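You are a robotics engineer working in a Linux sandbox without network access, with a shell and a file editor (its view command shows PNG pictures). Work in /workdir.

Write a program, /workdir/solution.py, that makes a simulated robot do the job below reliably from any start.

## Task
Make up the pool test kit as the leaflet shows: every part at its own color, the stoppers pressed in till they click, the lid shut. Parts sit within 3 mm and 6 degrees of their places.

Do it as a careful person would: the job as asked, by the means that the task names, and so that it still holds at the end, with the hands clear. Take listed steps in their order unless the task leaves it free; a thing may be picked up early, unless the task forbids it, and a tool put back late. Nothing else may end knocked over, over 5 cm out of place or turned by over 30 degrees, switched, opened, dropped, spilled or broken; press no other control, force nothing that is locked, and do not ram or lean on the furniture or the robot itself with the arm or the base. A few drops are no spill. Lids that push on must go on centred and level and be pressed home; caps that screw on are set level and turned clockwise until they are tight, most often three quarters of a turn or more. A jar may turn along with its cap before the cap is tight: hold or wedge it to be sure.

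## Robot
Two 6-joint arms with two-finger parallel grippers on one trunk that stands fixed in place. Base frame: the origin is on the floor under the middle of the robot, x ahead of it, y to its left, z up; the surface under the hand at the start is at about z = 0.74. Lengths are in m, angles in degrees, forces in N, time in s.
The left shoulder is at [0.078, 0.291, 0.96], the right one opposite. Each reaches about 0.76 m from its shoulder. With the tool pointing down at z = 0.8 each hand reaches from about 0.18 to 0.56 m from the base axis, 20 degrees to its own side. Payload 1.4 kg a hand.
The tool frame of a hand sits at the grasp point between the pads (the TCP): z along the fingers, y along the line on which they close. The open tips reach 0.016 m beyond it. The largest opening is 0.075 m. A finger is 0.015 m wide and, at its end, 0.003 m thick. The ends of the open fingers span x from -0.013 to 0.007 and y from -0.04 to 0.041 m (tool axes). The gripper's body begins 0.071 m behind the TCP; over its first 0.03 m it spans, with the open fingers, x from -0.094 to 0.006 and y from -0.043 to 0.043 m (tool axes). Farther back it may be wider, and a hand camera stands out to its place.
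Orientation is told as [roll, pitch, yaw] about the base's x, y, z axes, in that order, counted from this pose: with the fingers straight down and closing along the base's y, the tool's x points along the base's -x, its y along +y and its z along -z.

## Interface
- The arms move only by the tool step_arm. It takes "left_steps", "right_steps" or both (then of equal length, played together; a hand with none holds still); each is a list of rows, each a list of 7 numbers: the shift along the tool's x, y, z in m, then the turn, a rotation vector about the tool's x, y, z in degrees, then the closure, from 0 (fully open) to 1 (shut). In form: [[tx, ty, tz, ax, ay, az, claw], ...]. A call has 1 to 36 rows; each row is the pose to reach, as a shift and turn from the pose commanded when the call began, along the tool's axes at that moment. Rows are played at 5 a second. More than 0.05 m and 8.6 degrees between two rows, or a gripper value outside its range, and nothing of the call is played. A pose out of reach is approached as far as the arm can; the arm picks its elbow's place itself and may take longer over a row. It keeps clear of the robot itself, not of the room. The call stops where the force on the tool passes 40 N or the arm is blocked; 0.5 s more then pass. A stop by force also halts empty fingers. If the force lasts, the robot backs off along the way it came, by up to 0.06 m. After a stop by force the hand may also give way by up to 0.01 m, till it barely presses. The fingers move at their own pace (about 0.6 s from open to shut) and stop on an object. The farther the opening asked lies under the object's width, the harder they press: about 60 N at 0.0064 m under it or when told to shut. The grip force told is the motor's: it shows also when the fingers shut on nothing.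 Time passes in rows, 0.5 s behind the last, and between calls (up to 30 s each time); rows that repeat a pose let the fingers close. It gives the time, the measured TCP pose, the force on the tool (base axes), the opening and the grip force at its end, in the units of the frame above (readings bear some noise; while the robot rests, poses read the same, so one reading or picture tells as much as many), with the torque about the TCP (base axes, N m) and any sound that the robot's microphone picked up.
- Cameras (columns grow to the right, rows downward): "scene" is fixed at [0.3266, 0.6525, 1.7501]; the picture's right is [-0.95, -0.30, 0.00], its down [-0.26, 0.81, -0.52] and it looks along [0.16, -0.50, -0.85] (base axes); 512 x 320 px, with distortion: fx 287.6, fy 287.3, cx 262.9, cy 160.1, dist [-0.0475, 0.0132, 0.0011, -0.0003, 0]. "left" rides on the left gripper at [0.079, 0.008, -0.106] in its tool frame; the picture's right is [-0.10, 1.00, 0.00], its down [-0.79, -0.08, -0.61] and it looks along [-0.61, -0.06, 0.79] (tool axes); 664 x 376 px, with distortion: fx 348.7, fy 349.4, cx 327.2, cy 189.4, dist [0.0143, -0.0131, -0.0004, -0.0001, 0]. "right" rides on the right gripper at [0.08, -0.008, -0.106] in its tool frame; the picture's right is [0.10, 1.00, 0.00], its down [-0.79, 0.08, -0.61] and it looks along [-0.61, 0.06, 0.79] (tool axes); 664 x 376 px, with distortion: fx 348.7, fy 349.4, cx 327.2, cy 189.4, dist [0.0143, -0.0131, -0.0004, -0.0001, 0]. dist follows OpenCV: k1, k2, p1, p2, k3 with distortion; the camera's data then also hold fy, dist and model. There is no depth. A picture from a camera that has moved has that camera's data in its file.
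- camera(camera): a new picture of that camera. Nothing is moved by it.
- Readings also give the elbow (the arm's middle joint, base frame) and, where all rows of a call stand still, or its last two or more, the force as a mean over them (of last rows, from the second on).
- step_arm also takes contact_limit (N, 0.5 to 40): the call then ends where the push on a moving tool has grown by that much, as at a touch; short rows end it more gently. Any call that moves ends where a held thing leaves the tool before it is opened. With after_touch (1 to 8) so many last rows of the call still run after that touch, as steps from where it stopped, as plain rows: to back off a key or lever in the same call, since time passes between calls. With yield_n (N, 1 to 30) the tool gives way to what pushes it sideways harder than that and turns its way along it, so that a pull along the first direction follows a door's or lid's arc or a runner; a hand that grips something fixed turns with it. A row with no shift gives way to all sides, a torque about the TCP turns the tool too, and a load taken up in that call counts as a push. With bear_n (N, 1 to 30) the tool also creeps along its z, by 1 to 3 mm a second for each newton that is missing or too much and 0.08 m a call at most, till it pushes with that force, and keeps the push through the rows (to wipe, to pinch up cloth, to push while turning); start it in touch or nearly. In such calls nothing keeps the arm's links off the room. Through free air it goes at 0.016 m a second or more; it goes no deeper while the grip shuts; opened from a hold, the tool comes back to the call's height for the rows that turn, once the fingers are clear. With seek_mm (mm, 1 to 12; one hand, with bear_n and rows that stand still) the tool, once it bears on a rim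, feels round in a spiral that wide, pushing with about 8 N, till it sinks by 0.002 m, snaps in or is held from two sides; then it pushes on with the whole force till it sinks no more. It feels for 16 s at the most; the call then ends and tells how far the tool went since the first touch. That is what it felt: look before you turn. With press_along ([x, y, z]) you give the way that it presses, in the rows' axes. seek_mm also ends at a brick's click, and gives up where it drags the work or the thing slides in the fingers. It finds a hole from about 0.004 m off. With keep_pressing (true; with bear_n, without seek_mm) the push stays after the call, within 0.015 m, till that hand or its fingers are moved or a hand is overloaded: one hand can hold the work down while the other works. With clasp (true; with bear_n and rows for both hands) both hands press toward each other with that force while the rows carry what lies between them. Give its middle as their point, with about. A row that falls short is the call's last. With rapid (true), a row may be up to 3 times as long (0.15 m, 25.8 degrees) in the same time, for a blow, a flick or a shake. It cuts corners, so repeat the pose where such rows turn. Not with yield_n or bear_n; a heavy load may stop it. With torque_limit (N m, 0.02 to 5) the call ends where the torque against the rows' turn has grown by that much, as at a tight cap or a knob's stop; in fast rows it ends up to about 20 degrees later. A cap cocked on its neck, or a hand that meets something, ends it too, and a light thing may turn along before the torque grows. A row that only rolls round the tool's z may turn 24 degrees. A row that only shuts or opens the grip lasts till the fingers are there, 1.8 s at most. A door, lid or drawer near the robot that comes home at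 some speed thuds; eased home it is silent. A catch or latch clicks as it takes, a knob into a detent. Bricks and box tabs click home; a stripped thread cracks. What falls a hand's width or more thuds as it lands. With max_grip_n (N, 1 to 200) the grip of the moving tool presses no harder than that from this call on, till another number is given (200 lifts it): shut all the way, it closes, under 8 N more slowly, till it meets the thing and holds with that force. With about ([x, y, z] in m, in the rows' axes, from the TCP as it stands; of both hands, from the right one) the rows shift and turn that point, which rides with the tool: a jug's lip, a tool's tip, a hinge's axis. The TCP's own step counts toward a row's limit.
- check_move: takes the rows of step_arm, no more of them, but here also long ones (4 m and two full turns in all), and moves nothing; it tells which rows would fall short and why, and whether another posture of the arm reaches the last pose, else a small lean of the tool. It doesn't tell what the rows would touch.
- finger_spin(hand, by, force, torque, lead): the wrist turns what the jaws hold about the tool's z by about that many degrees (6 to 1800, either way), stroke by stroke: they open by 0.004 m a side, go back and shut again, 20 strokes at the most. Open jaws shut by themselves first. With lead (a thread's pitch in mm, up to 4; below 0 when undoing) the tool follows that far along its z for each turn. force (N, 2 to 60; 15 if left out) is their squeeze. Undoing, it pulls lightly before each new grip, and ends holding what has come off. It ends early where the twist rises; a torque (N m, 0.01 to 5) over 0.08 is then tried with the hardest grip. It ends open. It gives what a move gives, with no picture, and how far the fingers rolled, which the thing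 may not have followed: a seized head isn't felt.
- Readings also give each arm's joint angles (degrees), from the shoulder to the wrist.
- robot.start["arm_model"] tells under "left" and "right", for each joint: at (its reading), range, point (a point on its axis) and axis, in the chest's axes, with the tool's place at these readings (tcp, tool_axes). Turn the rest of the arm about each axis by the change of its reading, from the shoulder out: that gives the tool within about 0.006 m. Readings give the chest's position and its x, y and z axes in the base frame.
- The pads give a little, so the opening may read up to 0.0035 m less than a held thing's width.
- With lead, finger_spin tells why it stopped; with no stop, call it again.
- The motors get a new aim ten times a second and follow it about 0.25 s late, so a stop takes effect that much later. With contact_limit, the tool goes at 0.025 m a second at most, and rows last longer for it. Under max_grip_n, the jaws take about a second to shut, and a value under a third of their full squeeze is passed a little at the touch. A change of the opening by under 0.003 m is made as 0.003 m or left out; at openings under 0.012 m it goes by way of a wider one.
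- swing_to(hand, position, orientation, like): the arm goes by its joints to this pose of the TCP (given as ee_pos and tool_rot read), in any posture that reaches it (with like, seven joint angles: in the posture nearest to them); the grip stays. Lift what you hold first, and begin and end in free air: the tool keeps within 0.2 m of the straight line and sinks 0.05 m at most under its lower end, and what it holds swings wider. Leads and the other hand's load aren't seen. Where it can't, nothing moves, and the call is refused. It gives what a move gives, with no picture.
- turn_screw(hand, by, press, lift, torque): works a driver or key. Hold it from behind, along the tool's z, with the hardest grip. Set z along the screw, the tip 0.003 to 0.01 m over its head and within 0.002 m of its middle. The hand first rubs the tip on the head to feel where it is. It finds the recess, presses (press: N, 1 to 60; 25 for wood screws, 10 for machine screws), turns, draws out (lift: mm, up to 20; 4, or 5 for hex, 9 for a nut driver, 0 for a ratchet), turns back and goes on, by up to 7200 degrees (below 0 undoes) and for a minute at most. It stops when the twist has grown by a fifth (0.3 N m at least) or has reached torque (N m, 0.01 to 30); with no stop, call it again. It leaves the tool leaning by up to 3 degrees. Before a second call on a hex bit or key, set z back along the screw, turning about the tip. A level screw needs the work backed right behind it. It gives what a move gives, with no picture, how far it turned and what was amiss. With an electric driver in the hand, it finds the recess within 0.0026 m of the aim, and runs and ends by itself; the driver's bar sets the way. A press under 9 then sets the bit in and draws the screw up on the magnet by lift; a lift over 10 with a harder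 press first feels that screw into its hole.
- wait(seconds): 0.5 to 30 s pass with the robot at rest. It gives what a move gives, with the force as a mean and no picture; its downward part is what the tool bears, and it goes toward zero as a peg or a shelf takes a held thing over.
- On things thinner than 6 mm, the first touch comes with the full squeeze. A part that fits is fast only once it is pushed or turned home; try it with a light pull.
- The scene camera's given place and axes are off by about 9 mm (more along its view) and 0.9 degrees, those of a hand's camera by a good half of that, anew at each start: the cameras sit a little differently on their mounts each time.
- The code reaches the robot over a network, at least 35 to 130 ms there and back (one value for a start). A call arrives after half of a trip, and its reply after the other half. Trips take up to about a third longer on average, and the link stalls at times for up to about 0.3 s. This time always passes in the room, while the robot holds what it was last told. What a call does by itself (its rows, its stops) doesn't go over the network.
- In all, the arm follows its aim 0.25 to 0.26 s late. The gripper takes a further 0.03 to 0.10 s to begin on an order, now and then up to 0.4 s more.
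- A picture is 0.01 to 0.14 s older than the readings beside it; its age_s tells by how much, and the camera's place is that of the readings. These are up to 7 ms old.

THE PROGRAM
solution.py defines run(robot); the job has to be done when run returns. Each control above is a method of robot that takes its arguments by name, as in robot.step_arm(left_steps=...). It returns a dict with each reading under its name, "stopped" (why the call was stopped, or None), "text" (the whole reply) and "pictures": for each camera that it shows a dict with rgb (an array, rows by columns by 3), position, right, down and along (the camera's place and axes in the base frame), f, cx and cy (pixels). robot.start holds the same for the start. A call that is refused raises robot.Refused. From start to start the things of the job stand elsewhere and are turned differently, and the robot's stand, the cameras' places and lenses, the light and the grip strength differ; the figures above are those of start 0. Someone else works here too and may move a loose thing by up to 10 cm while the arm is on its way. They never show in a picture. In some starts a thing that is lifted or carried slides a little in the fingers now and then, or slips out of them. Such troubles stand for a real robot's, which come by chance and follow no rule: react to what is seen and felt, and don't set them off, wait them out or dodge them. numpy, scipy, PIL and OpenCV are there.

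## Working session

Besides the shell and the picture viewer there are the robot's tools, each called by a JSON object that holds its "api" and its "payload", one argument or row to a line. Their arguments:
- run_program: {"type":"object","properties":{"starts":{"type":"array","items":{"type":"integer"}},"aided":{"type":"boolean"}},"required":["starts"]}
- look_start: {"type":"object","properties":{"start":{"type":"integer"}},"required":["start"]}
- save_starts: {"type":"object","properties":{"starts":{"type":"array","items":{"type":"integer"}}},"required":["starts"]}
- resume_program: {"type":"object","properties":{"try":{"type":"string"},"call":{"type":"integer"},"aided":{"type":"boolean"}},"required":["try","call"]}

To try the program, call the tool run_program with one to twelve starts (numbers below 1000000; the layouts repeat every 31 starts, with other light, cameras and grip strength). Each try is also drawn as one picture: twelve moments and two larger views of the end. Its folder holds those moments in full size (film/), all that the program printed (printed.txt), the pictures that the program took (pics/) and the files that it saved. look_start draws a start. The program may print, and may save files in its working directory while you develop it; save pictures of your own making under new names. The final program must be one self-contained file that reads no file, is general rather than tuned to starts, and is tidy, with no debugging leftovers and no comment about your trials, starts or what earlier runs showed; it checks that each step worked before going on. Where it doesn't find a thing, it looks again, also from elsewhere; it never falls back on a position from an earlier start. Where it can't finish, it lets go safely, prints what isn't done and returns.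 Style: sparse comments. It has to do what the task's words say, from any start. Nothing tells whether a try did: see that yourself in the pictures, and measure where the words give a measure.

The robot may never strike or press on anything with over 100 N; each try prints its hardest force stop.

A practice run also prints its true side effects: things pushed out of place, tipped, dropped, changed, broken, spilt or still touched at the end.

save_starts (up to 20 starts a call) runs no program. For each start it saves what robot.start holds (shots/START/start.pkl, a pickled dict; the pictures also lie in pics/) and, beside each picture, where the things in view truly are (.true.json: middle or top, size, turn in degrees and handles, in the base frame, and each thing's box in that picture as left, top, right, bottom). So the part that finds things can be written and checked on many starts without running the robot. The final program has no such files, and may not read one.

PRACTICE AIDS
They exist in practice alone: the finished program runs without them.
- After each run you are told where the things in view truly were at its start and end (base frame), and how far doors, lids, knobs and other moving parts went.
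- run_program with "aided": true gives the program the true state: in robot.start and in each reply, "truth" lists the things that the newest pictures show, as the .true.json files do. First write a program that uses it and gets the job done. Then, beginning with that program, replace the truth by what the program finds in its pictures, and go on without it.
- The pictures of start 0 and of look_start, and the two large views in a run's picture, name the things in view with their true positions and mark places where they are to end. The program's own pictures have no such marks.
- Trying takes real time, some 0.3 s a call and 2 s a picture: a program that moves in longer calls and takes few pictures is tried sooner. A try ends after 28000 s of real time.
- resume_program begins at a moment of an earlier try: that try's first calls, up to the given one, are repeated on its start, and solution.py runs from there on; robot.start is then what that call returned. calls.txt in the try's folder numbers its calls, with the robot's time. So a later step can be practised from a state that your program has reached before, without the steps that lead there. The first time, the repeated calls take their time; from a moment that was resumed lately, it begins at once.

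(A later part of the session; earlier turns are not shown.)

```bash
cd /workdir && cat src/k_job.py src/l_run.py
```

```text
# ---------------------------------------------------------------- the job

# Where to dab a part down, in mm along and across the fingers' plane, until it finds its way in.
DABS = [(0, 0), (0, 0), (-1.7, 0), (1.7, 0), (0, 1.5), (0, -1.5), (-2.5, 1.7), (2.5, -1.7), (2.5, 1.7), (-2.5, -1.7), (-4, 0), (4, 0)]
MOST_FAILURES = 5


def centred(part, grip, held):
    """The part's pose in the tool once the fingers have shut on it."""
    return step(six_of(unspun(part, held, inv(grip.tool)) @ grip.tool) * [1, 0, 1, 0, 1, 0]) @ inv(grip.tool)


def shifted(tool, shifts):
    return [shift(*offset) @ tool for offset in shifts]


def clicked(arm):
    return 'snap' in arm.sounds or 'click' in arm.sounds


class Job(Gauge):
    def __init__(self, robot):
        super().__init__(robot)
        self.grips = {part: grips_for(part, part.holds) for part in self.parts.values()}
        self.part, self.width, self.lid_holder, self.lid_way = None, None, None, []

    def find_case_again(self):
        arm = self.carrier or self.arms[0]
        self.back_off(arm)
        self.park(self.other(arm))
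        joints, _ = self.views(arm, apply(self.case, PLATE * UP), 0.3, 0.45)
        for goal in [arm.joints, *joints[:6]]:
            self.move(arm, goal)
            fit = find_case(self.look(arm))
            if fit:
                self.set_case(fit.pose)
                return
        raise Stuck('the case was not found again')

    def back_off(self, arm):
        """Leaves by the way that the hand came."""
        way, arm.way_out = [tool for tool in arm.way_out if tool[2, 3] > arm.tool()[2, 3] + 0.004], []
        if way:
            arm.glide(way)

    def still_held(self):
        return self.carrier.gap > 0.0015 and -0.0055 < self.carrier.gap - self.width < 0.004

    def check_held(self):
        if not self.still_held():
            raise Trouble('the part is not in the fingers')

    # ---- taking

    def fetch(self, part):
        grips = self.grips[part]
        options = self.pick_reaches(part, grips)
        choice, _, _ = self.first_hop(part, grips, costs_of(options))
        arm, grip, reach = self.arms[choice // len(grips)], grips[choice % len(grips)], options[choice]
        debug(part.name, arm.name, 'tilt', np.degrees(np.arccos(-grip.tool[2, 2])), grip.width, 'lid', reach.lid_lowered, 'open', reach.opening)
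        if reach.lid_lowered:
            self.park(arm)
            self.lower_lid(self.other(arm), LID_ANGLES[:LOWERED_STEPS])
        else:
            self.park(self.other(arm))
        arm.claw = 1 - reach.opening / WIDEST
        self.move(arm, arm.joints_for(shift(*reach.empty[-1]) @ reach.tool))
        tool = self.reach_for(arm, part, reach)
        self.held = centred(part, grip, inv(arm.tool()) @ tool @ inv(grip.tool))
        self.gripped = self.held, spread_at(FRESH, self.held)
        arm.set_gap(0, max_grip_n=part.squeeze)
        debug(' gap', arm.gap * 1e3, arm.grip, arm.force)
        self.carrier, self.width = arm, grip.width
        if not self.still_held():
            self.carrier = None
            arm.shunned.append(tool)
            arm.set_gap(reach.opening)
            raise Trouble('the fingers missed it')
        self.rack.members.pop(part, None)
        body, part.sunk = part.spheres(), False
        arm.load, arm.weight = np.c_[apply(self.held, body[:, :3]), body[:, 3]], part.weight
        arm.way_out = shifted(tool, reach.laden)
        self.back_off(arm)

    def reach_for(self, arm, part, reach):
        """Brings the open fingers round the part by sight; gives the tool's pose for the grip."""
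        screens = self.things(part, part.host) + wall_solids(self.case) + self.screens() + self.socket(part) * part.sunk
        sure, part.sought = part.sought or part.sunk, False
        seen, fit = self.sight(arm.look(), part, part.pose, screens)
        if fit.share + part.faint < 0.45 or fit.hits < 10:
            if not sure:
                part.lost = True
                raise Trouble('it was not where it had been')
            seen = part.pose
        change = six_of(inv(part.pose) @ seen)
        if np.linalg.norm(change[:3]) > 0.012 or np.linalg.norm(change[3:]) > rad(12):
            self.note(part, seen)
            raise Trouble('it had moved')
        tool = seen @ inv(part.pose) @ reach.tool
        part.lost, arm.way_out = True, shifted(tool, reach.empty)
        arm.glide(arm.way_out[-2::-1])
        arm.settle(tool, 0.002)
        seen, fit = self.sight(arm.look(), part, seen, screens)
        if fit.share < 0.15 and fit.tried > 12 and not sure:
            raise Trouble('it was not between the fingers')
        if fit.share > 0.55 and fit.hits > 12:
            tool = seen @ inv(part.pose) @ reach.tool
            arm.settle(tool, 0.0025)
        return tool

    # ---- placing

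    def let_go(self, part, reach):
        arm = self.carrier
        arm.ease()
        part.pose, part.lost = arm.tool() @ self.held, False
        self.carrier, arm.load, arm.weight = None, np.zeros((0, 4)), 0.0
        arm.way_out = shifted(arm.tool(), reach.empty)
        arm.set_gap(reach.opening)
        self.back_off(arm)

    def approach(self, arm, reach):
        self.park(self.other(arm))
        way = shifted(reach.tool, reach.laden)
        self.move(arm, arm.joints_for(way[-1]))
        arm.way_out = way

    def deliver(self, part, watched):
        arm = self.carrier
        picture = arm.look()
        self.check_held()
        watched |= self.measure_held(picture, part)
        if self.lid_holder:
            tool = arm.tool()
            self.move(arm, tucked(arm, rad(25) * arm.side, 0.34, max(tool[2, 3], 0.92), lean_of(tool * -1)))
            self.raise_lid()
        grips = [Grip(inv(self.held), self.width), *self.grips[part]]
        entry = np.full(len(self.arms) * len(grips), np.inf)
        entry[self.arms.index(arm) * len(grips)] = 0
        _, reach, at_seat = self.first_hop(part, grips, entry)
        self.approach(arm, reach)
        if at_seat:
            self.insert(arm, part, reach, watched)
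        else:
            self.set_down(arm, part, reach)

    def set_down(self, arm, part, reach):
        goal = reach.tool @ self.held
        arm.glide(arm.way_out[-2:0:-1] + [shift(z=0.012) @ reach.tool])
        self.measure_held(arm.look(), part)
        self.check_held()
        arm.glide([shift(z=z) @ goal @ inv(self.held) for z in (0.004, -0.007)], 0.005, touching=True)
        debug(' set', arm.miss(goal @ inv(self.held)) * 1e3)
        self.let_go(part, reach)
        part.pose = shift(*(part.pose - goal)[:2, 3]) @ goal

    def aim_at(self, arm, part, goal):
        """The tool's pose, by sight, that brings the held part to `goal`, a pose in its seat."""
        picture = arm.look()
        self.check_held()
        self.measure_held(picture, part)
        if not self.sight_case(picture, part.solids(picture.tool @ self.held) + self.things(part)):
            self.find_case_again()
            raise Trouble('the case was not where it had been')
        if self.watcher:
            self.measure_from_side(part)
            self.measure_held(picture, part)
        tool = self.sight_seat(picture, part, picture.tool @ self.held) @ goal @ inv(self.held)
        debug(' rel', six_of(inv(tool @ self.held) @ picture.tool @ self.held) * 1e3)
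        return tool

    def dab(self, arm, tool, rim):
        """Sets the part down lightly at and round its mouth; gives the tool's pose with which it went in, or None."""
        across = unit(tool[:3, 1] * [1, 1, 0])
        lag = np.zeros(3)
        for a, b in DABS:
            offset = (a * np.cross(UP, across) + b * across) * MM
            aim = shift(*offset + lag) @ tool
            arm.play(arm.joints_for(np.array([shift(z=rim + z * MM) @ aim for z in (5, 5, 2, -2, -6, -10, -10)])), True)
            landed = -arm.miss(tool, self.held[:3, 3])
            debug(' dab', (a, b), (landed - rim * UP) * 1e3, arm.force)
            self.check_held()
            if landed[2] < rim - min(0.005, 0.55 * rim):
                return aim
            lag += 0.25 * (offset - landed) * [1, 1, 0]
        return None

    def press_till_click(self, arm, tool):
        """Pushes ever harder, but not on a stopper that rides on its rim."""
        for depth in np.arange(0.02, 0.12, 0.008):
            if clicked(arm) or arm.force[2] > 28 or arm.force[2] > 11 and arm.miss(tool)[2] < -0.003:
                break
            arm.send(in_steps([arm.aim, forward(arm.side, arm.joints_for(shift(z=-depth) @ tool))[0]], 0.008))
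            debug(' press', depth, arm.miss(tool) * 1e3, arm.force, arm.sounds)

    def insert(self, arm, part, reach, watched):
        goal, rim = inv(self.seat_of(part)) @ reach.tool @ self.held, part.depth - reach.drop
        arm.glide([tool for tool in arm.way_out[-2::-1] if tool[2, 3] > reach.tool[2, 3] + rim + 0.02]
                  + [shift(z=rim + 0.02) @ reach.tool])
        arm.sounds = ''
        for attempt in range(2):
            if (watched or attempt) and not self.watcher:
                self.post_watcher(arm, part, shifted(reach.tool, [(0, 0, 0), reach.laden[-1], reach.empty[-1]]))
            arm.glide([shift(z=rim + 0.006) @ self.aim_at(arm, part, goal)], 0.007)
            tool = self.dab(arm, self.aim_at(arm, part, goal), rim)
            if tool is not None:
                arm.glide([shift(z=-0.007 * (not reach.drop)) @ tool], 0.006, touching=True)
                debug(' down', arm.miss(tool) * 1e3, arm.force)
                if part.clicks:
                    self.watcher = None
                    self.park(self.other(arm))
                    self.press_till_click(arm, tool)
                if clicked(arm) or arm.miss(tool)[2] > (-0.002 if part.clicks else -0.007):
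                    break
            arm.ease()
            arm.glide([shift(z=reach.tool[2, 3] + rim + 0.02 - arm.tool()[2, 3]) @ arm.tool()])
        else:
            arm.shunned.append(reach.tool)
            raise Trouble('it did not go in')
        self.check_held()
        self.let_go(part, reach)
        part.pose, part.sunk = self.seat_of(part), True
        self.check_seated(arm, part)

    def check_seated(self, arm, part):
        for pressed in (False, True):
            offset = np.eye(4) if part.clicks and clicked(arm) else self.seating(arm, part)
            if offset is None:
                part.lost = True
                raise Trouble('it is not seen in its place')
            if lean_of(offset) > part.most_lean or offset[2, 3] > 0.8 * part.depth + 0.002:
                part.pose = self.seat_of(part) @ offset
                raise Trouble('it sits askew')
            if pressed or (clicked(arm) if part.clicks else offset[2, 3] < 0.004):
                break
            arm = self.press_home(part, offset[2, 3])
        if part.clicks and not clicked(arm):
            part.pose = self.seat_of(part) @ offset
            raise Trouble('it did not click')
        part.placed = True

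    def press_home(self, part, height):
        """Presses with the shut fingertips on the top of a part that stands this much too high."""
        grips = grips_for(part, [(yaw, (0, 0, part.height + 0.0095), 0.0, 0) for yaw in ((0,) if part.round else (0, 90, 180, 270))])
        options = [(grip.cost + reach.cost, arm, reach) for arm in self.arms for grip, reach in zip(grips, reaches(
            arm, part, part.pose, grips, self.surroundings(arm, part), self.socket(part), part.depth, False))]
        cost, arm, reach = min(options, key=lambda option: option[0])
        if not np.isfinite(cost):
            raise Trouble('it cannot be pressed home')
        self.watcher = None
        self.park(self.other(arm))
        arm.claw = 1.0
        self.move(arm, arm.joints_for(shift(*reach.empty[-1]) @ reach.tool))
        self.sight_case(arm.look(), self.things())
        tool = arm.case_seen[0] @ inv(self.case) @ reach.tool
        over = shift(z=height + 0.008) @ tool
        arm.way_out, arm.sounds = shifted(over, reach.empty), ''
        arm.glide([arm.way_out[-2], over])
        arm.settle(over, 0.0015)
        arm.glide([shift(z=-0.015) @ tool], 0.006, touching=True)
        if part.clicks:
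            self.press_till_click(arm, shift(z=0.002) @ tool)
        arm.ease()
        self.back_off(arm)
        return arm

    def recover(self):
        """Brings the hands clear after a step has failed, and notes what has become of the part."""
        arm, part = self.carrier, self.part
        if arm:
            arm.read(arm.robot.wait(seconds=1))
            if not self.still_held():
                part.pose = standing(*apply(arm.tool() @ self.held, part.height / 2 * UP)[:2])
                self.carrier, arm.load, arm.weight = None, np.zeros((0, 4)), 0.0
        for arm in self.arms:
            self.back_off(arm)
        if self.lid_holder and not self.carrier:
            self.park(self.other(self.lid_holder))
            self.raise_lid()

    def install(self, part):
        for arm in self.arms:
            arm.shunned = []
        self.part, failures = part, 0
        for _ in range(24):
            self.watcher = None
            try:
                if self.carrier:
                    self.deliver(part, part.snug or failures > 1)
                elif part.lost:
                    self.find_again(part)
                else:
                    self.fetch(part)
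            except Trouble as trouble:
                print(f'{part.name}: {trouble}.')
                failures += 1
                with contextlib.suppress(Trouble):
                    self.recover()
            if self.lid == 0:
                raise Stuck('the lid fell shut')
            if part.placed or failures > MOST_FAILURES:
                break
        if not part.placed:
            raise Stuck(f'the {part.name} could not be put in its place')

    def keep_upright(self, part):
        """Sets a part in anew if later work has made it lean."""
        offset = self.inspect(part)
        if offset is not None and lean_of(offset) > part.most_lean:
            print(f'{part.name}: it has come to lean.')
            part.pose, part.placed = self.seat_of(part) @ offset, False
            self.install(part)

    def put_down(self, part):
        arm, grips = self.carrier, [Grip(inv(self.held), self.width)]
        places = [spot @ stance for lying in (False, True) for spot in self.free_spots(part.height / 2 + 0.035, 5)
                  for stance in part.stances(30)[lying] if lying or part.stands]
        for place in places:
            reach, = self.table_reaches(arm, part, place, grips, self.surroundings(arm, part))
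            if np.isfinite(reach.cost):
                self.approach(arm, reach)
                return self.set_down(arm, part, reach)
        for spot in self.free_spots(part.height / 2 + 0.035, 5):
            tool = pose(arm.tool()[:3, :3], spot[:3, 3] + 0.15 * UP)
            body = arm.spheres()
            low = shift(z=TABLE + 0.002 - (apply(tool, body[:, :3])[:, 2] - body[:, 3]).min()) @ tool
            if np.isfinite(strain(arm.joints_for(np.array([tool, low])))).all():
                self.move(arm, arm.joints_for(tool))
                arm.glide([low], 0.01)
                return self.let_go(part, Reach(opening=self.width + 0.02, empty=[0.08 * UP]))

    def withdraw(self):
        """Lets go of whatever the hands still hold and takes them clear."""
        steps = [lambda: self.carrier and self.put_down(self.part), lambda: self.lid_holder and self.raise_lid()]
        for action in steps + [functools.partial(call, arm) for call in (self.back_off, self.park) for arm in self.arms]:
            with contextlib.suppress(Trouble):
                action()

    # ---- the lid

    def lower_lid(self, arm, angles):
        """Pinches the tab and leads the lid through these angles, as far as the arm can."""
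        path, _ = self.way_for_lid(arm, angles)
        arm.claw = 0.0
        way = [path[0] @ shift(z=-back) for back in (0, 0.03, 0.07)]
        self.move(arm, arm.joints_for(way[-1]))
        arm.way_out = way
        arm.glide(way[-2::-1])
        arm.settle(path[0], 0.002)
        arm.set_gap(0, max_grip_n=15)
        debug(' tab', arm.gap, len(path))
        if abs(arm.gap - TAB_WIDTH) > 0.006:
            arm.set_gap(WIDEST)
            self.back_off(arm)
            self.find_case_again()
            raise Trouble('the fingers missed the tab')
        self.lid_holder, self.lid_way, self.lid, arm.way_out = arm, path, angles[len(path) - 1], []
        arm.glide(path[1:-1] + in_steps(path[-2:], 0.003), 0.012, touching=True)
        debug(' led', arm.gap, arm.miss(path[-1]) * 1e3, arm.force, extras(arm.reply))

    def release_lid(self, angle, way_out):
        arm, self.lid_holder, self.lid = self.lid_holder, None, angle
        arm.ease()
        arm.set_gap(0.066)
        debug(' released', arm.sounds)
        with contextlib.suppress(Trouble):
            arm.glide([shift(*way_out) @ arm.tool()], 0.01)
        self.park(arm)

    def raise_lid(self):
        arm = self.lid_holder
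        nearest = np.argmin([np.linalg.norm(arm.miss(tool)) for tool in self.lid_way])
        arm.glide(self.lid_way[nearest::-1], 0.012, touching=True)
        debug(' raised', arm.gap, arm.miss(self.lid_way[0]) * 1e3, arm.force, extras(arm.reply))
        slipped = abs(arm.gap - TAB_WIDTH) > 0.006
        self.release_lid(LID_OPEN, -0.03 * arm.tool()[:3, 2])
        if slipped and not self.tab_shows(LID_OPEN):
            self.lid = 0.0

    def shut_lid(self):
        for _ in range(4):
            ways = [(*self.way_for_lid(arm, LID_ANGLES), arm) for arm in self.arms]
            _, _, arm = min(ways, key=lambda way: way[1] - len(way[0]))
            try:
                self.park(self.other(arm))
                arm.sounds = ''
                self.lower_lid(arm, LID_ANGLES)
                self.release_lid(0.0, 0.06 * UP)
            except Trouble as trouble:
                print(f'lid: {trouble}.')
                self.recover()
            if self.lid == 0 and (self.tab_shows(0.0) or not self.tab_shows(LID_OPEN) and self.tab_shows(0.0)):
                return
            self.lid = LID_OPEN
        raise Stuck('the lid is not seen shut')


def run(robot):
    robot = Spy(robot)
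    job = Job(robot)
    try:
        job.first_look()
        job.calibrate()
        job.find_parts()
        job.mark_work_area()
        for part in job.parts.values():
            SPY.mark(job)
            if part.name not in SKIP:
                job.install(part)
        SPY.mark(job)
        job.keep_upright(job.parts['stirrer'])
        job.shut_lid()
        print('The kit is made up and its lid is shut.')
    except (Stuck, Trouble) as problem:
        left = [part.name for part in job.parts.values() if not part.placed]
        print(f'Stopped: {problem}. Not done: {", ".join(left + ["the lid"])}.')
    finally:
        job.withdraw()
        finish(robot, job)
```

```bash
cd /workdir && cat src/g_survey.py dev/util.py tools/replay.py tools/lg.sh tools/ed.py; sed -n 60,140p src/d_parts.py
```

```text
# ---------------------------------------------------------------- the bench and how to look at it

SURVEYED = np.array([(x, y, TABLE + 0.035) for x in np.arange(0.18, 0.83, 0.04) for y in np.arange(-0.58, 0.61, 0.04)])


class Bench:
    def __init__(self, robot):
        self.arms = [Arm(robot, name) for name in ('left', 'right')]
        self.case, self.lid, self.free_depth = None, LID_OPEN, 0.24
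        self.pictures = []
        self.random = np.random.default_rng(1)

    def other(self, arm):
        return self.arms[arm is self.arms[0]]

    def leaflet_space(self):
        """The back of the table, where the leaflet stands."""
        return solid(self.case, (self.free_depth, -0.08, 0), (0.6, 0.7, 0.32))

    def fixed_solids(self, arm, other_parked=False):
        other = self.other(arm)
        solids = arm_solids(other, home(other) if other_parked else other.joints)
        if self.case is None:
            return solids + [solid(shift(z=TABLE), (0.38, -1, 0), (1, 1, 0.21))]
        return solids + case_solids(self.case) + lid_solids(self.case, self.lid) + [self.leaflet_space()]

    def move(self, arm, goal):
        """Goes to these readings, over the heads of the things on the table."""
        if not np.isfinite(goal).all():
            raise Trouble(f'out of the {arm.name} arm\'s reach')
        arm.case_seen = None
        arm.follow(route(arm, goal, [[CROSSBAR], self.fixed_solids(arm), [table_solid(THINGS_TOP - 0.015)]]))
        if np.linalg.norm(arm.miss(arm.tool(goal))) > 0.012:
            debug('missed', arm.miss(arm.tool(goal)) * 1e3, np.degrees(goal), extras(arm.reply))

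    def park(self, arm):
        if travel(arm.joints, home(arm)) > 0.1:
            self.move(arm, home(arm))

    def look(self, arm):
        self.pictures.append(arm.look())
        return self.pictures[-1]

    def views(self, arm, target, nearest, farthest, count=700, solids=()):
        """Joint readings and camera poses from which `target` shows in the free part of the picture."""
        def between(low, high):
            return self.random.uniform(low, high, count)
        offset = target - shoulder(arm.side)
        axes = tool_axes(np.arctan2(offset[1], offset[0]) + between(-1.6, 1.6), between(-0.6, 0.9), between(-0.3, 0.3))
        sight = unit(np.c_[between(-0.25, 0.25), between(-0.3, -0.12), np.ones(count)]) @ arm.lens[:3, :3].T
        local = arm.lens[:3, 3] + between(nearest, farthest)[:, None] * sight
        joints = arm.joints_for(pose(axes, target - np.einsum('nij,nj->ni', axes, local)))
        joints = joints[(strain(joints) < 1) & (joint_margin(joints) > rad(5)) & (abs(arm.tool(joints)[:, 1, 3]) < 0.6)]
        solids = [*solids, *self.fixed_solids(arm, not solids), table_solid(THINGS_TOP)]
        joints = joints[room_for(arm, joints, 0.0, solids) > 0.025]
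        return joints, arm.tool(joints) @ arm.lens

    def screens(self):
        """The big things that can stand in a camera's way."""
        x, y = CASE_HALF
        return [solid(lid_frame(self.case, self.lid), (-LID_LENGTH, -y, 0), (0, y, LID_DEPTH)), KEEP_OUT[0]]

    def first_look(self):
        for arm in self.arms:
            arm.set_gap(0)
            self.park(arm)
        for x, y in itertools.product((0.42, 0.3, 0.55), (0.1, -0.1, 0.3, -0.3)):
            arm, target = self.arms[y < 0], np.array([x, y, TABLE])
            joints, cameras = self.views(arm, target, 0.35, 0.45)
            if len(joints):
                self.park(self.other(arm))
                self.move(arm, joints[np.argmin(travel(arm.joints, joints))])
                fit = find_case(self.look(arm))
                if fit:
                    self.case = standing(*fit.pose[:2, 3], yaw_of(fit.pose))
                    return
        raise Stuck('the case was not found')

    def coverage(self, arm, cameras, points, sharp, screens):
        """How well each point (columns) shows from each camera pose (rows) of this arm, its fingers shut."""
        sample_picture = next(p for p in self.pictures if p.arm is arm)
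        local = apply(inv(cameras), points)
        shown = sample_picture.shows(sample_picture.project(local, np.eye(4)))
        shown &= unhidden(cameras[:, None, :3, 3], points, screens or self.screens())
        return shown * np.minimum(sharp / np.linalg.norm(local, axis=-1), 1) ** 2

    def survey(self, points, pictures=(), sharp=0.42, most=12, screens=None):
        """Takes pictures until every point has been seen well from two directions."""
        def directions(cameras):
            return unit(cameras[:, None, :3, 3] - points).astype(np.float32)

        options = []
        for arm in self.arms:
            targets = points[self.random.permutation(len(points))[:12]]
            found = [self.views(arm, target, 0.6 * sharp, 0.5, 1800 // len(targets)) for target in targets]
            joints, cameras = (np.concatenate(column)[::2] for column in zip(*found))
            if len(joints):
                options.append([arm, joints, self.coverage(arm, cameras, points, sharp, screens), directions(cameras)])
        need, plan = np.full(len(points), 2.0), []

        def note(quality, direction):
            need[:] = np.maximum(need - quality, 0)
            for option in options:
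                novelty = np.minimum(np.linalg.norm(option[3] - direction, axis=-1) / 0.4, 1)
                option[2] = option[2] * (1 - quality * (1 - novelty))

        for picture in pictures:
            camera = picture.camera[None]
            note(0.5 * self.coverage(picture.arm, camera, points, sharp, screens)[0], directions(camera)[0])
        while options and len(plan) < most:
            gains = [(np.minimum(option[2], need) * need).sum(1) for option in options]
            k = np.argmax([gain.max() for gain in gains])
            if gains[k].max() < 0.02 * len(points):
                break
            arm, joints, quality, direction = (options[k][0], *(column[gains[k].argmax()] for column in options[k][1:]))
            plan.append((arm, joints))
            note(quality, direction)
        debug('survey', len(plan), (need > 0.5).mean(), (need > 1.2).mean())
        return [picture for arm in self.arms for picture in self.tour(arm, [q for a, q in plan if a is arm])]

    def tour(self, arm, views):
        pictures = []
        if views:
            self.park(self.other(arm))
            arm.claw = 1.0
        while views:
            with contextlib.suppress(Trouble):
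                self.move(arm, views.pop(np.argmin(travel(arm.joints, np.array(views)))))
            pictures.append(self.look(arm))
        return pictures

    def calibrate(self):
        sightings, fingers = [], {}
        wells = apply(self.case, np.array([well_centre(name) for name in ('teal', 'red', 'yellow', 'pink')]))
        for arm in self.arms:
            joints, cameras = self.views(arm, wells.mean(0), 0.22, 0.42, 3000)
            offsets = cameras[:, :3, 3] - wells.mean(0)
            joints = joints[unhidden(cameras[:, None, :3, 3], wells, self.screens()).all(1) & (unit(offsets)[:, 2] > 0.62)]
            chosen = [joints[np.argmin(travel(joints, np.median(joints, 0)))]]
            while len(chosen) < 8:
                chosen.append(joints[np.argmax(np.min([np.linalg.norm(joints - q, axis=1) for q in chosen], 0))])
            for picture in self.tour(arm, chosen):
                fit = find_case(picture)
                if fit:
                    sightings.append((picture, inv(fit.pose) @ picture.camera, fit.information))
            fingers[arm], fit = fit_fingers([p for p in self.pictures if p.arm is arm])
            debug(arm.name, len(joints), len(sightings), fit.hits)
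        self.case, result = calibrate(self.arms, sightings, self.case, fingers)
        debug('cost', result.cost, len(result.fun))
        for picture in self.pictures:
            picture.locate()
        self.balance_colours()

    def balance_colours(self):
        plate = apply(self.case, np.array([(0.028, y, PLATE) for y in (-0.091, -0.043, 0.003, 0.049, 0.095)]))
        for arm in self.arms:
            seen = [(p, p.project(plate)) for p in self.pictures if p.arm is arm and unit(p.eye - plate[2])[2] > 0.55]
            colours = np.concatenate([sample(p.rgb, pixels)[p.shows(pixels)] for p, pixels in seen])
            arm.balance = (200 / np.median(colours, 0)).astype(np.float32)


import pickle, time, sys, types, traceback, os
np.set_printoptions(precision=2, suppress=True, linewidth=190)
SPY=None
def debug(*a):
    t=' '.join(str(np.round(x,3) if isinstance(x,(float,np.floating)) else x) for x in a)
    if SPY: open('debug.txt','a').write(f'[{SPY.n} {time.process_time():.0f}s] {t}\n')
    else: sys.stdout.write(t+'\n')
def print(*a,_p=print,**k):
    _p(*a,**k)
    if SPY: debug('!!',*a)
def extras(r): return {k:v for k,v in r.items() if not k.startswith(('left_','right_','chest')) and 'allow' not in k and k not in('text','pictures','truth','time_s') and v is not None}
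def draw(tag,p,fits):
    if SPY is None: return
    im=cv2.resize(np.ascontiguousarray(p.rgb[...,::-1]),None,fx=2,fy=2,interpolation=cv2.INTER_CUBIC)
    for f in fits:
        if f is None: continue
        for u,m in zip(p.project(apply(f.pose,f.edges[:,0])),f.miss): cv2.circle(im,tuple((2*u+.5).round().astype(int)),1,(0,255,0) if abs(m)<.9 else (255,0,255),-1)
    cv2.imwrite(f'd{SPY.n:04d}_{tag}.jpg',im[::-1,::-1],[cv2.IMWRITE_JPEG_QUALITY,80])
class Spy:
    def __init__(s,robot,n=0):
        global SPY; SPY=s
        s.r=robot; s.start=robot.start; s.Refused=robot.Refused; s.log=[]; s.last=robot.start; s.n=n; s.truth={}; s.marks={}; s.moves=[]
    def __getattr__(s,k):
        def call(**kw):
            s.n+=1; r=getattr(s.r,k)(**kw)
            for t in r.get('truth') or []: s.truth[t['name']]=t
            if k=='camera':
                d=dict(r['pictures'][kw['camera']]); d['rgb']=cv2.imencode('.png',np.asarray(d['rgb']))[1]
                s.log.append(dict(h=kw['camera'],n=s.n,r={a:b for a,b in s.last.items() if a not in('pictures','text')},pic=d,truth=r.get('truth')))
            elif 'left_ee_pos' in r: s.last=r; s.moves.append((s.n,k,kw,{a:b for a,b in r.items() if a not in('pictures','text','truth')}))
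            return r
        return call
    def mark(s,j):
        s.marks[s.n]=pickle.dumps(state_of(j))
    def save(s,**kw):
        pickle.dump(dict(log=s.log,start=dict(s.start),truth=s.truth,marks=s.marks,moves=s.moves,**kw),open('log.pkl','wb'))
def plain(o): return {k:v for k,v in vars(o).items() if isinstance(v,(np.ndarray,float,int,bool,type(None)))}
PART_STATE=('pose','placed','lost','sought','sunk')
def state_of(j):
    return dict(job=plain(j),arms=[plain(a) for a in j.arms],parts={p.name:{k:getattr(p,k) for k in PART_STATE} for p in(*j.parts.values(),j.rack)},members=[p.name for p in j.rack.members])
def restore(j,st):
    vars(j).update(st['job'])
    for a,d in zip(j.arms,st['arms']): vars(a).update(d)
    for p in(*j.parts.values(),j.rack): vars(p).update(st['parts'][p.name])
    j.rack.members={p:v for p,v in j.rack.members.items() if p.name in st['members']}
def resumed(robot,run,n):
    L=pickle.load(open(f'/workdir/runs/{run}/log.pkl','rb'))
    spy=Spy(robot,n);j=Job(types.SimpleNamespace(start=L['start']))
    if n in L.get('marks',{}): restore(j,pickle.loads(L['marks'][n]))
    else:
        for a,e in zip(j.arms,L['errors']): a.base,a.sag,a.zeros,a.lens=e[:4];a.claw=1
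        j.case=L['case']
        for e in L['log']:
            a=j.arms[e['h']=='right'];a.read(e['r']);d=dict(e['pic']);d['rgb']=cv2.imdecode(d['rgb'],1);j.pictures.append(Picture(d,a))
        j.balance_colours();j.find_parts()
    for a in j.arms:
        a.robot=spy;a.read(robot.start)
        b=Arm(types.SimpleNamespace(start=L['start']),a.name)
        for m,k,kw,r in L['moves']:
            rows=kw.get(a.name+'_steps')
            if m<=n and rows: b.read(r);b.aim=b.reading() if r['stopped'] else b.aim@step(np.r_[rows[-1][:3],rad(rows[-1][3:6])])
        a.aim=b.aim
    spy.start=L['start'];spy.mark(j)
    return spy,j
def finish(spy,j): spy.mark(j);spy.save(case=j.case,errors=[(a.base,a.sag,a.zeros,a.lens) for a in j.arms])
VERBOSE=False
def true_of(part):
    for t in [t for e in SPY.log[:-3:-1] for t in e['truth'] or []]:
        n=t['name'].replace(' reagent bottle','').replace('large ','').replace(' color slide',' slide').replace('twin comparator ','').replace('sample ','')
        if n==part.name: return f"true {t['centre']} tilt {t.get('tilt')} z {t.get('foot_top_z')}"
    return ''
import sys,pickle,types,importlib
sys.path.insert(0,'/workdir');sys.path.insert(0,'/workdir/tools')
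import solution as S
from solution import *
from mont import mont
def load(run):
    L=pickle.load(open(f'/workdir/runs/{run}/log.pkl','rb'))
    robot=types.SimpleNamespace(start=L['start'])
    b=Bench(robot)
    if L.get('errors'):
        for a,e in zip(b.arms,L['errors']): a.base,a.sag,a.zeros,a.lens=e[:4]
    b.case=L.get('case')
    for e in L['log']:
        a=b.arms[e['h']=='right'];a.read(e['r']);d=dict(e['pic']);d['rgb']=cv2.imdecode(d['rgb'],1)
        p=Picture(d,a);p.n=e['n'];b.pictures.append(p)
    if b.case is not None: b.balance_colours()
    return b,L
def bgr(p): return np.ascontiguousarray(np.clip(p.rgb[...,::-1],0,255).astype(np.uint8))
def job(run,n=None):
    """Job as at the last mark <= n, and the run's pictures by call number."""
    L=pickle.load(open(f'/workdir/runs/{run}/log.pkl','rb'))
    j=Job(types.SimpleNamespace(start=L['start']));ms=sorted(L['marks'])
    restore(j,pickle.loads(L['marks'][max([m for m in ms if m<=(n or 0)] or ms[:1])]));pics={}
    for e in L['log']:
        a=j.arms[e['h']=='right'];a.read(e['r']);d=dict(e['pic']);d['rgb']=cv2.imdecode(d['rgb'],1)
        pics[e['n']]=Picture(d,a);pics[e['n']].truth=e.get('truth')
    return j,pics,L
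#!/bin/bash
# lg.sh run from to (line numbers)
f=/workdir/runs/$1/debug.txt; [ -f $f ] || f=/workdir/runs/$1/printed.txt
sed -n "$2,$3p" $f | sed -E 's/\[ +/[/g; s/ +/ /g; s/ [0-9]+s\]/]/; s/\{\}//; s/(\.[0-9])[0-9]([] ])/\1\2/g' | cut -c1-${4:-150}
def edit(path, *pairs):
    path='/workdir/'+path
    s=open(path).read()
    for a,b in pairs:
        if isinstance(a,tuple):
            i=s.index(a[0]); j=s.index(a[1],i) if a[1] else len(s); s=s[:i]+b+s[j:]
        else:
            assert s.count(a)==1,(path,a,s.count(a)); s=s.replace(a,b)
    open(path,'w').write(s)
    """A round part made of sections: bottom, top, bottom radius and top radius in mm, and paint."""

    def __init__(self, name, sections, holds, weight=0.1, squeeze=60):
        super().__init__(name)
        self.weight, self.squeeze = weight, squeeze
        self.holds = [(0, (0, 0, height * MM), width * MM, cost) for height, width, cost in holds]
        self.sections = [(*np.array(section[:4]) * MM, section[4]) for section in sections]
        self.height = self.sections[-1][1]
        self.half = np.full(2, max(section[2] for section in self.sections))
        painted = [s for s in self.sections if s[4] not in (None, 'clear') and s[1] - s[0] > 0.005]
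        self.probes = [(0.6 * (s[2] + s[3]) / 2 * np.array([x, y, 0]) + (s[0] + s[1]) / 2 * UP, s[4])
                       for s in painted for x, y in ((1, 0), (0, 1), (-1, 0), (0, -1))]

    def solids(self, frame):
        return [solid(frame, (-r0, -r0, z0), (r0, r0, z1), True) for z0, z1, r0, _, _ in self.sections]

    def spheres(self):
        return np.array([(0, 0, z, r0) for z0, z1, r0, _, _ in self.sections
                         for z in np.arange(max(z0, r0), min(z1, self.height - 0.6 * r0), 0.6 * r0)]
                        + [(0, 0, self.height / 2, self.half[0])])

    def outline(self, eye, spacing, glare):
        outline, distance, bearing = Outline(), np.hypot(*eye[:2]) + 1e-6, np.arctan2(eye[1], eye[0])

        def ring(angles):
            return np.c_[np.cos(bearing + angles), np.sin(bearing + angles), 0 * angles]

        for k, (z0, z1, r0, r1, paint) in enumerate(self.sections):
            if paint is None:
                continue
            slope = (r1 - r0) / (z1 - z0)
            limit = np.arccos(np.clip((r0 + slope * (eye[2] - z0)) / distance, -1, 1))
            if 0.3 < limit < 2.8:
                for out in ring(np.array([limit, -limit])):
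                    outline.line(r0 * out + z0 * UP, r1 * out + z1 * UP, out, PAINTS[paint], spacing)
            count = int(2 * np.pi * r0 / spacing / 1.5)
            angles = (np.arange(count) + 0.5) / count * 2 * np.pi - np.pi
            for z, radius, way, beside in ((z0, r0, -1, k - 1), (z1, r1, 1, k + 1)):
                other = self.sections[beside] if 0 <= beside < len(self.sections) else None
                joined = other is not None and other[2 + (way < 0)] > radius - 0.0015
                if way * (eye[2] - z) > 0 and not joined:
                    out = ring(angles[abs(angles) > limit + 0.1])
                    outline.add(radius * out + z * UP, np.cross(UP, out), out, PAINTS[paint])
                elif not (joined and (other[4] == paint or paint == 'clear')):
                    out = ring(angles[abs(angles) < limit - 0.25])
                    outline.add(radius * out + z * UP, np.cross(UP, out), way * UP, PAINTS[paint])
        rows = outline.array()
        wider = [solid(np.eye(4), (-s[2], -s[2], s[0]), (s[2], s[2], s[1]), True) for s in self.sections]
        shown = np.ones(len(rows), bool)
        for piece, section in zip(wider, self.sections):
            narrower = np.hypot(*rows[:, 0, :2].T) < section[2] - 0.002
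            beyond = (rows[:, 0, 2] - section[0]) * (eye[2] - section[0]) < 1e-9
            shown &= ~(narrower & beyond) | unhidden(eye, rows[:, 0], [piece])
        return rows[shown]


def rectangle(outline, middle, first, second, paint, spacing, sides=(0, 1, 2, 3)):
    """Adds sides of the rectangle middle ± first ± second, in the order +first, -first, +second, -second."""
    middle, first, second = (np.array(v, float) * MM for v in (middle, first, second))
    for side in sides:
        out, along = [(first, second), (-first, second), (second, first), (-second, first)][side]
        outline.line(middle + out - along, middle + out + along, unit(out), PAINTS[paint], spacing)


def box_edges(outline, eye, half, height, paint, spacing):
    """Adds the edges of a box that stand out against what lies behind it."""
    half, middle = np.r_[half, height / 2], height / 2 * UP
    for a, b in ((0, 1), (0, 2), (1, 2)):
        for sa, sb in itertools.product((1, -1), repeat=2):
            first, second, along = sa * np.eye(3)[a], sb * np.eye(3)[b], np.eye(3)[3 - a - b] * half
            if ((eye - middle) @ first > half[a]) != ((eye - middle) @ second > half[b]):
                point = middle + (first + second) * half
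                outline.line(point - along, point + along, unit(first + second), PAINTS[paint], spacing)


class Slide(Part):
    round, foot, height, half = False, 0.006, 0.088, np.array([0.011, 0.002])
    stands, snug = False, True
    drops = (0.006, 0), (0.014, 1), (0.022, 2), (0.03, 3.5)
    holds = [(yaw, (0, 0, 0.08), 0.004, 0) for yaw in (0, 180)] + [(yaw, (0, 0, 0.08), 0.022, 1) for yaw in (90, -90)]
```

```bash
cd /workdir && grep -n '!!' runs/034_start7/debug.txt | head -20 | cut -c1-170; grep -n '!!' runs/034_start11/debug.txt | head -20 | cut -c1-170;  grep -n '!!' runs/034_start14/debug.txt | head -20 | cut -c1-170; tools/lg.sh 034_start14 255 330 170
```

```text
102:[218 96s] !! white: no free way for the arm.
105:[221 97s] !! white: no free way for the arm.
108:[224 97s] !! white: no free way for the arm.
111:[227 98s] !! white: no free way for the arm.
114:[230 100s] !! white: no free way for the arm.
117:[233 100s] !! white: no free way for the arm.
118:[234 100s] !! Stopped: the white could not be put in its place. Not done: white, brown, purple, blue, green, pink, stirrer, tube, teal stopper, block, yellow slide, r
221:[372 125s] !! stirrer: it sits askew.
297:[469 144s] !! block: the right arm was stopped: stopped in row 5 (right hand): the held thing left the tool; the commanded pose is now the measured one.
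318:[511 154s] !! yellow slide: no grip brings it to its place.
322:[529 159s] !! yellow slide: no grip brings it to its place.
326:[549 163s] !! yellow slide: no grip brings it to its place.
330:[569 168s] !! yellow slide: no grip brings it to its place.
334:[587 172s] !! yellow slide: no grip brings it to its place.
338:[607 177s] !! yellow slide: no grip brings it to its place.
339:[607 177s] !! Stopped: the yellow slide could not be put in its place. Not done: yellow slide, red slide, yellow stopper, red stopper, the lid.
327:[526 209s] !! block: it did not go in.
373:[576 217s] !! block: it did not go in.
425:[630 231s] !! block: it did not go in.
596:[835 267s] !! The kit is made up and its lid is shut.
[430] held 0.4 16 -0.309 [0.3 -0.1 -0.0 -0.0 -26.2 -0.0] 
[430] host 0.7 64 [-0.1 0.5 0.1 0.1 1.4 -0. ]
[430] rel [-0. -0.5 13.1 -3.5 -6.5 0.5]
[431] dab (0, 0) [1.3 0.3 -4.1] [-3.4 -1.1 2.5]
[432] down [-0.6 -1.7 -2.2] [-1.2 -1.8 3.5]
[434] press 0.0 [-2.5 -2.3 -1.1] [2.5 1.2 7.8] 
[435] press 0.028 [-2.8 -3.1 -0.3] [0.7 -0.4 9.9] 
[436] press 0.036 [-3.5 -2.6 -0.1] [1.7 1.6 13. ] 
[437] press 0.044 [-3.3 -1.8 1.4] [0.6 0.7 13. ] snap
[440] plan 20.2 entry 12.031 own 3.083 station 2 73
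[440] block right tilt 65.0 0.028 lid True open 0.074
[444] tab 0.0 18
[446] led 0.0 [-3.7 1.1 -2.4] [1.8 0.6 0.1] 
[449] seen 0.411 117 [-3.3 1.0 -0.9 2.4 1.7 -0.4]
[452] seen 0.3 39 [8.9 1.8 0.6 -0.5 0.2 -18.8]
[453] gap 27.6 53.7 [-1.9 -0.4 1. ]
[456] held 0.0 0 0.0 [0. 0. 0. -0. -0. -0.] true [0.797, -0.113, 0.884] tilt 1 z [0.843, 0.925]
[458] raised 0.0 [0.7 0.1 -0.2 ] [-3. 2.1 0. ] 
[460] released 
[462] plan 5.143 entry 0.0 own 0.0 station 2 73
[466] held 0.0 0 0.0 [0. -0. 0. 0. 0. -0.] true [0.511, 0.285, 0.793] tilt 1 z [0.753, 0.834]
[467] set [-1.7 -1.1 1.0]
[470] plan 0.4 entry 0.176 own 0.0 station 0 1
[470] block left tilt 15.0 0.028 lid False open 0.052
[474] seen 0.545 122 [-0.0 -3.2 -1.3 0.4 0.5 -4.1]
[477] seen 0.522 121 [-0. 1.4 0.4 0.2 -0.0 7.2]
[478] gap 27.6 53.0 [1.5 0.1 1.1]
[481] held 0.509 118 0.719 [-0.5 -0.0 1.9 0.5 7.1 4.7] true [0.512, 0.287, 0.889] tilt 0 z [0.849, 0.929]
[481] plan 0.265 entry 0.0 own 0.0 station 0 1
[485] held 0.431 100 0.021 [-0.3 -0.4 -0.0 -1.4 4.7 3.9] true [0.437, 0.003, 0.825] tilt 1 z [0.785, 0.865]
[485] case left 0.974 37 [-1.4 1.2 -0.2 -1.5 2.4 0.6]
[485] rel [1.5 0.8 38.3 1.4 -0.1 1.5]
[488] held 0.4 102 0.0 [-0.2 -0.4 0.0 -1.1 4.0 4.1] true [0.436, 0.004, 0.812] tilt 1 z [0.772, 0.852]
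[488] case left 0.974 37 [-0.8 2.3 -0.6 -1.7 3.5 2.1]
[488] rel [0.5 -0.3 25.5 1.2 0.6 1.7]
[489] dab (0, 0) [0.0 -0.6 -2.5] [2.4 -1.5 3. ]
[490] dab (0, 0) [1.2 -0.6 -2.2] [0.5 -0.9 3. ]
[491] dab (-1.7, 0) [0.9 -3.0 -2.0] [0.8 -1.2 1.9]
[492] dab (1.7, 0) [0.4 0.8 -2.0] [1.8 -1.9 2.3]
[493] dab (0, 1.5) [1.2 0.8 -1.7 ] [2.9 -1. 4.1]
[494] dab (0, -1.5) [-2.2 0.3 -2.5] [5. -0.7 3.1]
[495] dab (-2.5, 1.7) [1.5 -2.0 -1.9] [2.1 -1. 3.4]
[496] dab (2.5, -1.7) [-2.8 2.6 -2.2 ] [0.7 -1.2 2.9]
[497] dab (2.5, 1.7) [1.8 2.1 -2.4] [-3.5 2.1 2.1]
[498] dab (-2.5, -1.7) [-0.4 -2.4 -1.6] [1.4 -0.3 2.6]
[499] dab (-4, 0) [0.7 -3.2 -2.3] [2.4 -1. 2.6]
[500] dab (4, 0) [-1.4 3.7 -2.3] [2.9 -1.7 3.1]
[503] watcher 0.232 0.667 [-0.2 -0.1 0.1]
[505] held 0.414 96 0.029 [-0.1 -0.4 0.2 -1.9 2.3 1.4] true [0.435, 0.01, 0.822] tilt 0 z [0.781, 0.862]
[505] case left 0.974 38 [-0.6 1.8 -0.0 -2.5 2.6 1.4]
[507] case right 0.735 50 [-2.3 1.5 -1.4 -1.5 3.0 -0.3]
[507] side 0.557 54 0.2 [-0.0 0.0 3.2 2.2 -4.6 -2.9]
[507] held 0.427 99 0.032 [0.3 -0.4 -1.9 -1.4 -0.5 3.1] true [0.435, 0.01, 0.822] tilt 0 z [0.781, 0.862]
[507] rel [-4.5 -2.4 36.6 -5.8 -10.1 2.2]
[510] held 0.418 97 0.048 [0.4 -0.4 -1.9 -1.0 -1.3 3.9] true [0.438, 0.007, 0.811] tilt 1 z [0.771, 0.852]
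[510] case left 1.0 36 [-1.9 0.4 -0.6 -2.6 3.3 -1.7]
[512] case right 0.681 47 [-2.5 1.7 -1.4 -0.4 4.6 -0.2]
[512] side 0.463 63 0.033 [0.7 0.5 -0.2 7.1 -14.1 -3.4 ]
[512] held 0.418 97 0.776 [0.0 0.0 -0.8 1.4 0.6 2.8 ] true [0.438, 0.007, 0.811] tilt 1 z [0.771, 0.852]
[512] rel [-1.5 2.4 26.6 8.6 -13.0 3.0]
[513] dab (0, 0) [0.7 -0.6 0.0] [-6. 5.6 3.6]
[514] dab (0, 0) [1.1 -0.8 0.0] [4. -1.2 6.8]
[515] dab (-1.7, 0) [1.9 -2.7 0.5] [4. -1.7 5.1]
[516] dab (1.7, 0) [-0.4 -0.8 -0.4] [4.8 -2.8 5.1]
[517] dab (0, 1.5) [1.2 0.5 0.4] [2. -0.9 3.8]
[518] dab (0, -1.5) [-0.9 -0.7 0.2] [3.4 -1.6 3.8]
[519] dab (-2.5, 1.7) [1.2 -1.8 0.5] [4.6 -1.6 5.7]
[520] dab (2.5, -1.7) [-0.9 1.1 0.0] [0.4 0.4 3. ]
[521] dab (2.5, 1.7) [1.5 2.9 0.3] [-0.4 -1. 3.7]
[522] dab (-2.5, -1.7) [-1.8 -2.3 0.2 ] [0.2 0.9 3.4]
[523] dab (-4, 0) [1.8 -5.3 0.1] [1.4 -0.6 3.7]
[524] dab (4, 0) [0.0 2.5 -0.3] [3.8 -1.8 3.9]
[526] !! block: it did not go in.
[530] held 0.4 102 0.131 [0.2 -0.3 -1.9 -1.2 -0.2 1.7] true [0.44, 0.005, 0.894] tilt 1 z [0.853, 0.934]
[530] plan 1.763 entry 0.0 own 0.0 station 0 1
[535] held 0.418 97 0.078 [0.1 -0.3 -1.8 -0.9 0.9 3.2] true [0.436, 0.005, 0.825] tilt 1 z [0.784, 0.866]
```

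```bash
cd /workdir && cat tools/tr.py tools/call.py tools/ov.py tools/p1.py tools/layouts.py
```

```text
import pickle,sys
L=pickle.load(open(f'/workdir/runs/{sys.argv[1]}/log.pkl','rb'));last=None
for e in L['log']:
    if int(sys.argv[3])<=e['n']<=int(sys.argv[4]):
        for t in e['truth'] or []:
            if sys.argv[2] in t['name'] and (sys.argv[2]!='lid' or 'kit' in t['name']):
                o={k:v for k,v in t.items() if k in('centre','tilt','turn','yaw','foot_top_z','now')}
                if o!=last: print(e['n'],t['name'],*o.values())
                last=o
import sys,pickle,numpy as np
np.set_printoptions(precision=1,suppress=True,linewidth=200)
L=pickle.load(open(f'/workdir/runs/{sys.argv[1]}/log.pkl','rb'));lo,hi=int(sys.argv[2]),int(sys.argv[3])
for n,k,kw,r in L['moves']:
    if lo<=n<=hi:
        h='left' if 'left_steps' in kw else 'right'
        rows=kw.get(h+'_steps')
        print(n,k,h,len(rows) if rows else '',(np.array(rows[-1])*[1e3,1e3,1e3,1,1,1,1]) if rows else '',{a:b for a,b in kw.items() if 'steps' not in a},'->',np.array(r[h+'_ee_pos'])*1e3,r[h+'_tool_rot'],'q',r[h+'_joint angles'],'gap',r[h+'_finger_gap'],'F',r[h+'_contact_force'])
        e={a:b for a,b in r.items() if not a.startswith(('left_','right_','chest')) and 'allow' not in a and a!='time_s' and b is not None}
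        if e: print('      ',str(e)[:400])
import sys,cv2,glob,numpy as np
from mont import mont
run=sys.argv[1];x0,y0,x1,y1=map(int,sys.argv[2].split(','));cols=int(sys.argv[3]);out=[]
for k in sys.argv[4:]:
    r=run
    if ':' in k: r,k=k.split(':')
    for f in sorted(glob.glob(f'/workdir/runs/{r}/d*{k}*.jpg'))[:1]:
        im=cv2.imread(f)[y0:y1,x0:x1].copy();s=min(1,1320/cols/im.shape[1]);im=cv2.resize(im,None,fx=s,fy=s,interpolation=cv2.INTER_AREA);cv2.putText(im,k,(2,14),0,.5,(0,0,255));out.append(im)
mont(out,'/workdir/v/m.png',cols)
from replay import *
S.debug=lambda*a:None
LY=pickle.load(open('../v/layouts.pkl','rb'))
st=pickle.load(open('../shots/0/start.pkl','rb'))
def setup(s):
    case,T=LY[s];j=Job(types.SimpleNamespace(start=st));j.case=case
    for a in j.arms: a.joints=home(a)
    j.note(j.rack,T['red slide'])
    for n,p in j.parts.items():
        if n in T and p not in j.rack.members: j.note(p,T[n])
    for p in j.parts.values():
        if p.pose is None: p.pose=case;p.skip=True
    j.mark_work_area();return j
def simulate(j,p):
    o='';tot=0
    for hop in range(5):
        G=j.grips[p];opt=j.pick_reaches(p,G)
        try: k,put,seat=j.first_hop(p,G,costs_of(opt))
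        except Trouble: return o+f'NONE({costs_of(opt).min():.1f})',99
        g=G[k%len(G)];c=opt[k].cost+g.cost+put.cost;tot+=c+4*(hop>0)
        o+=f"[{'lr'[k//len(G)]} {opt[k].cost:.1f}+{g.cost:.1f}+{put.cost:.1f} t{np.degrees(np.arctan2(g.tool[2,0]*-1,-g.tool[2,2])):.0f} w{g.width*1e3:.0f}{' LID'*opt[k].lid_lowered}{' SKEW'*bool(opt[k].opening>.07)}{f' drop{put.drop*1e3:.0f}'*(put.drop>.007)}]"
        j.rack.members.pop(p,None)
        if seat: return o,tot
        p.pose=put.tool@inv(g.tool)
    return o,99
if __name__=='__main__':
  for s in map(int,sys.argv[1:] or LY):
    j=setup(s);t=time.time();o=f'{s}: '
    for n,p in j.parts.items():
        if not hasattr(p,'skip'):
            d,tot=simulate(j,p)
            if tot>5: o+=f'{n} {d}; '
        j.rack.members.pop(p,None);p.placed=True;j.note(p,j.seat_of(p))
    o+='lid '+str([110-5*(len(j.way_for_lid(a,LID_ANGLES)[0])-1) for a in j.arms])
    print(o,round(time.time()-t),'s',flush=True)
import json,glob,pickle,numpy as np
SHORT={'twin comparator block':'block','stirrer':'stirrer','sample tube':'tube'}
def short(n):
    if n in SHORT: return SHORT[n]
    n=n.replace(' reagent bottle','').replace('large ','').replace(' color slide',' slide')
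    return n
def layout(s):
    d={}
    for f in glob.glob(f'/workdir/shots/{s}/pics/*.true.json'):
        for t in json.load(open(f))['things']: d[short(t['name'])]=t
    return d
if __name__=='__main__':
    names=set()
    for s in range(20): names|=set(layout(s))
    print(sorted(names))
    for s in range(20):
        d=layout(s);o=f'{s:2d} n={len(d)} '
        for k in d:
            if 'case' in k or k in('block','red slide','white','brown','tube'):
                c=d[k]['centre'];r=np.hypot(c[0]-.06,c[1]+.3);b=np.degrees(np.arctan2(c[1]+.3,c[0]-.06))
                if k in('block','red slide'): o+=f"{k[:5]}({c[0]:.2f},{c[1]:.2f}) r{r:.2f} rel{(d[k]['yaw']-b+180)%360-180:.0f}; "
                else: o+=f"{k[:9]} r{r:.2f}; "
        print(o)
```

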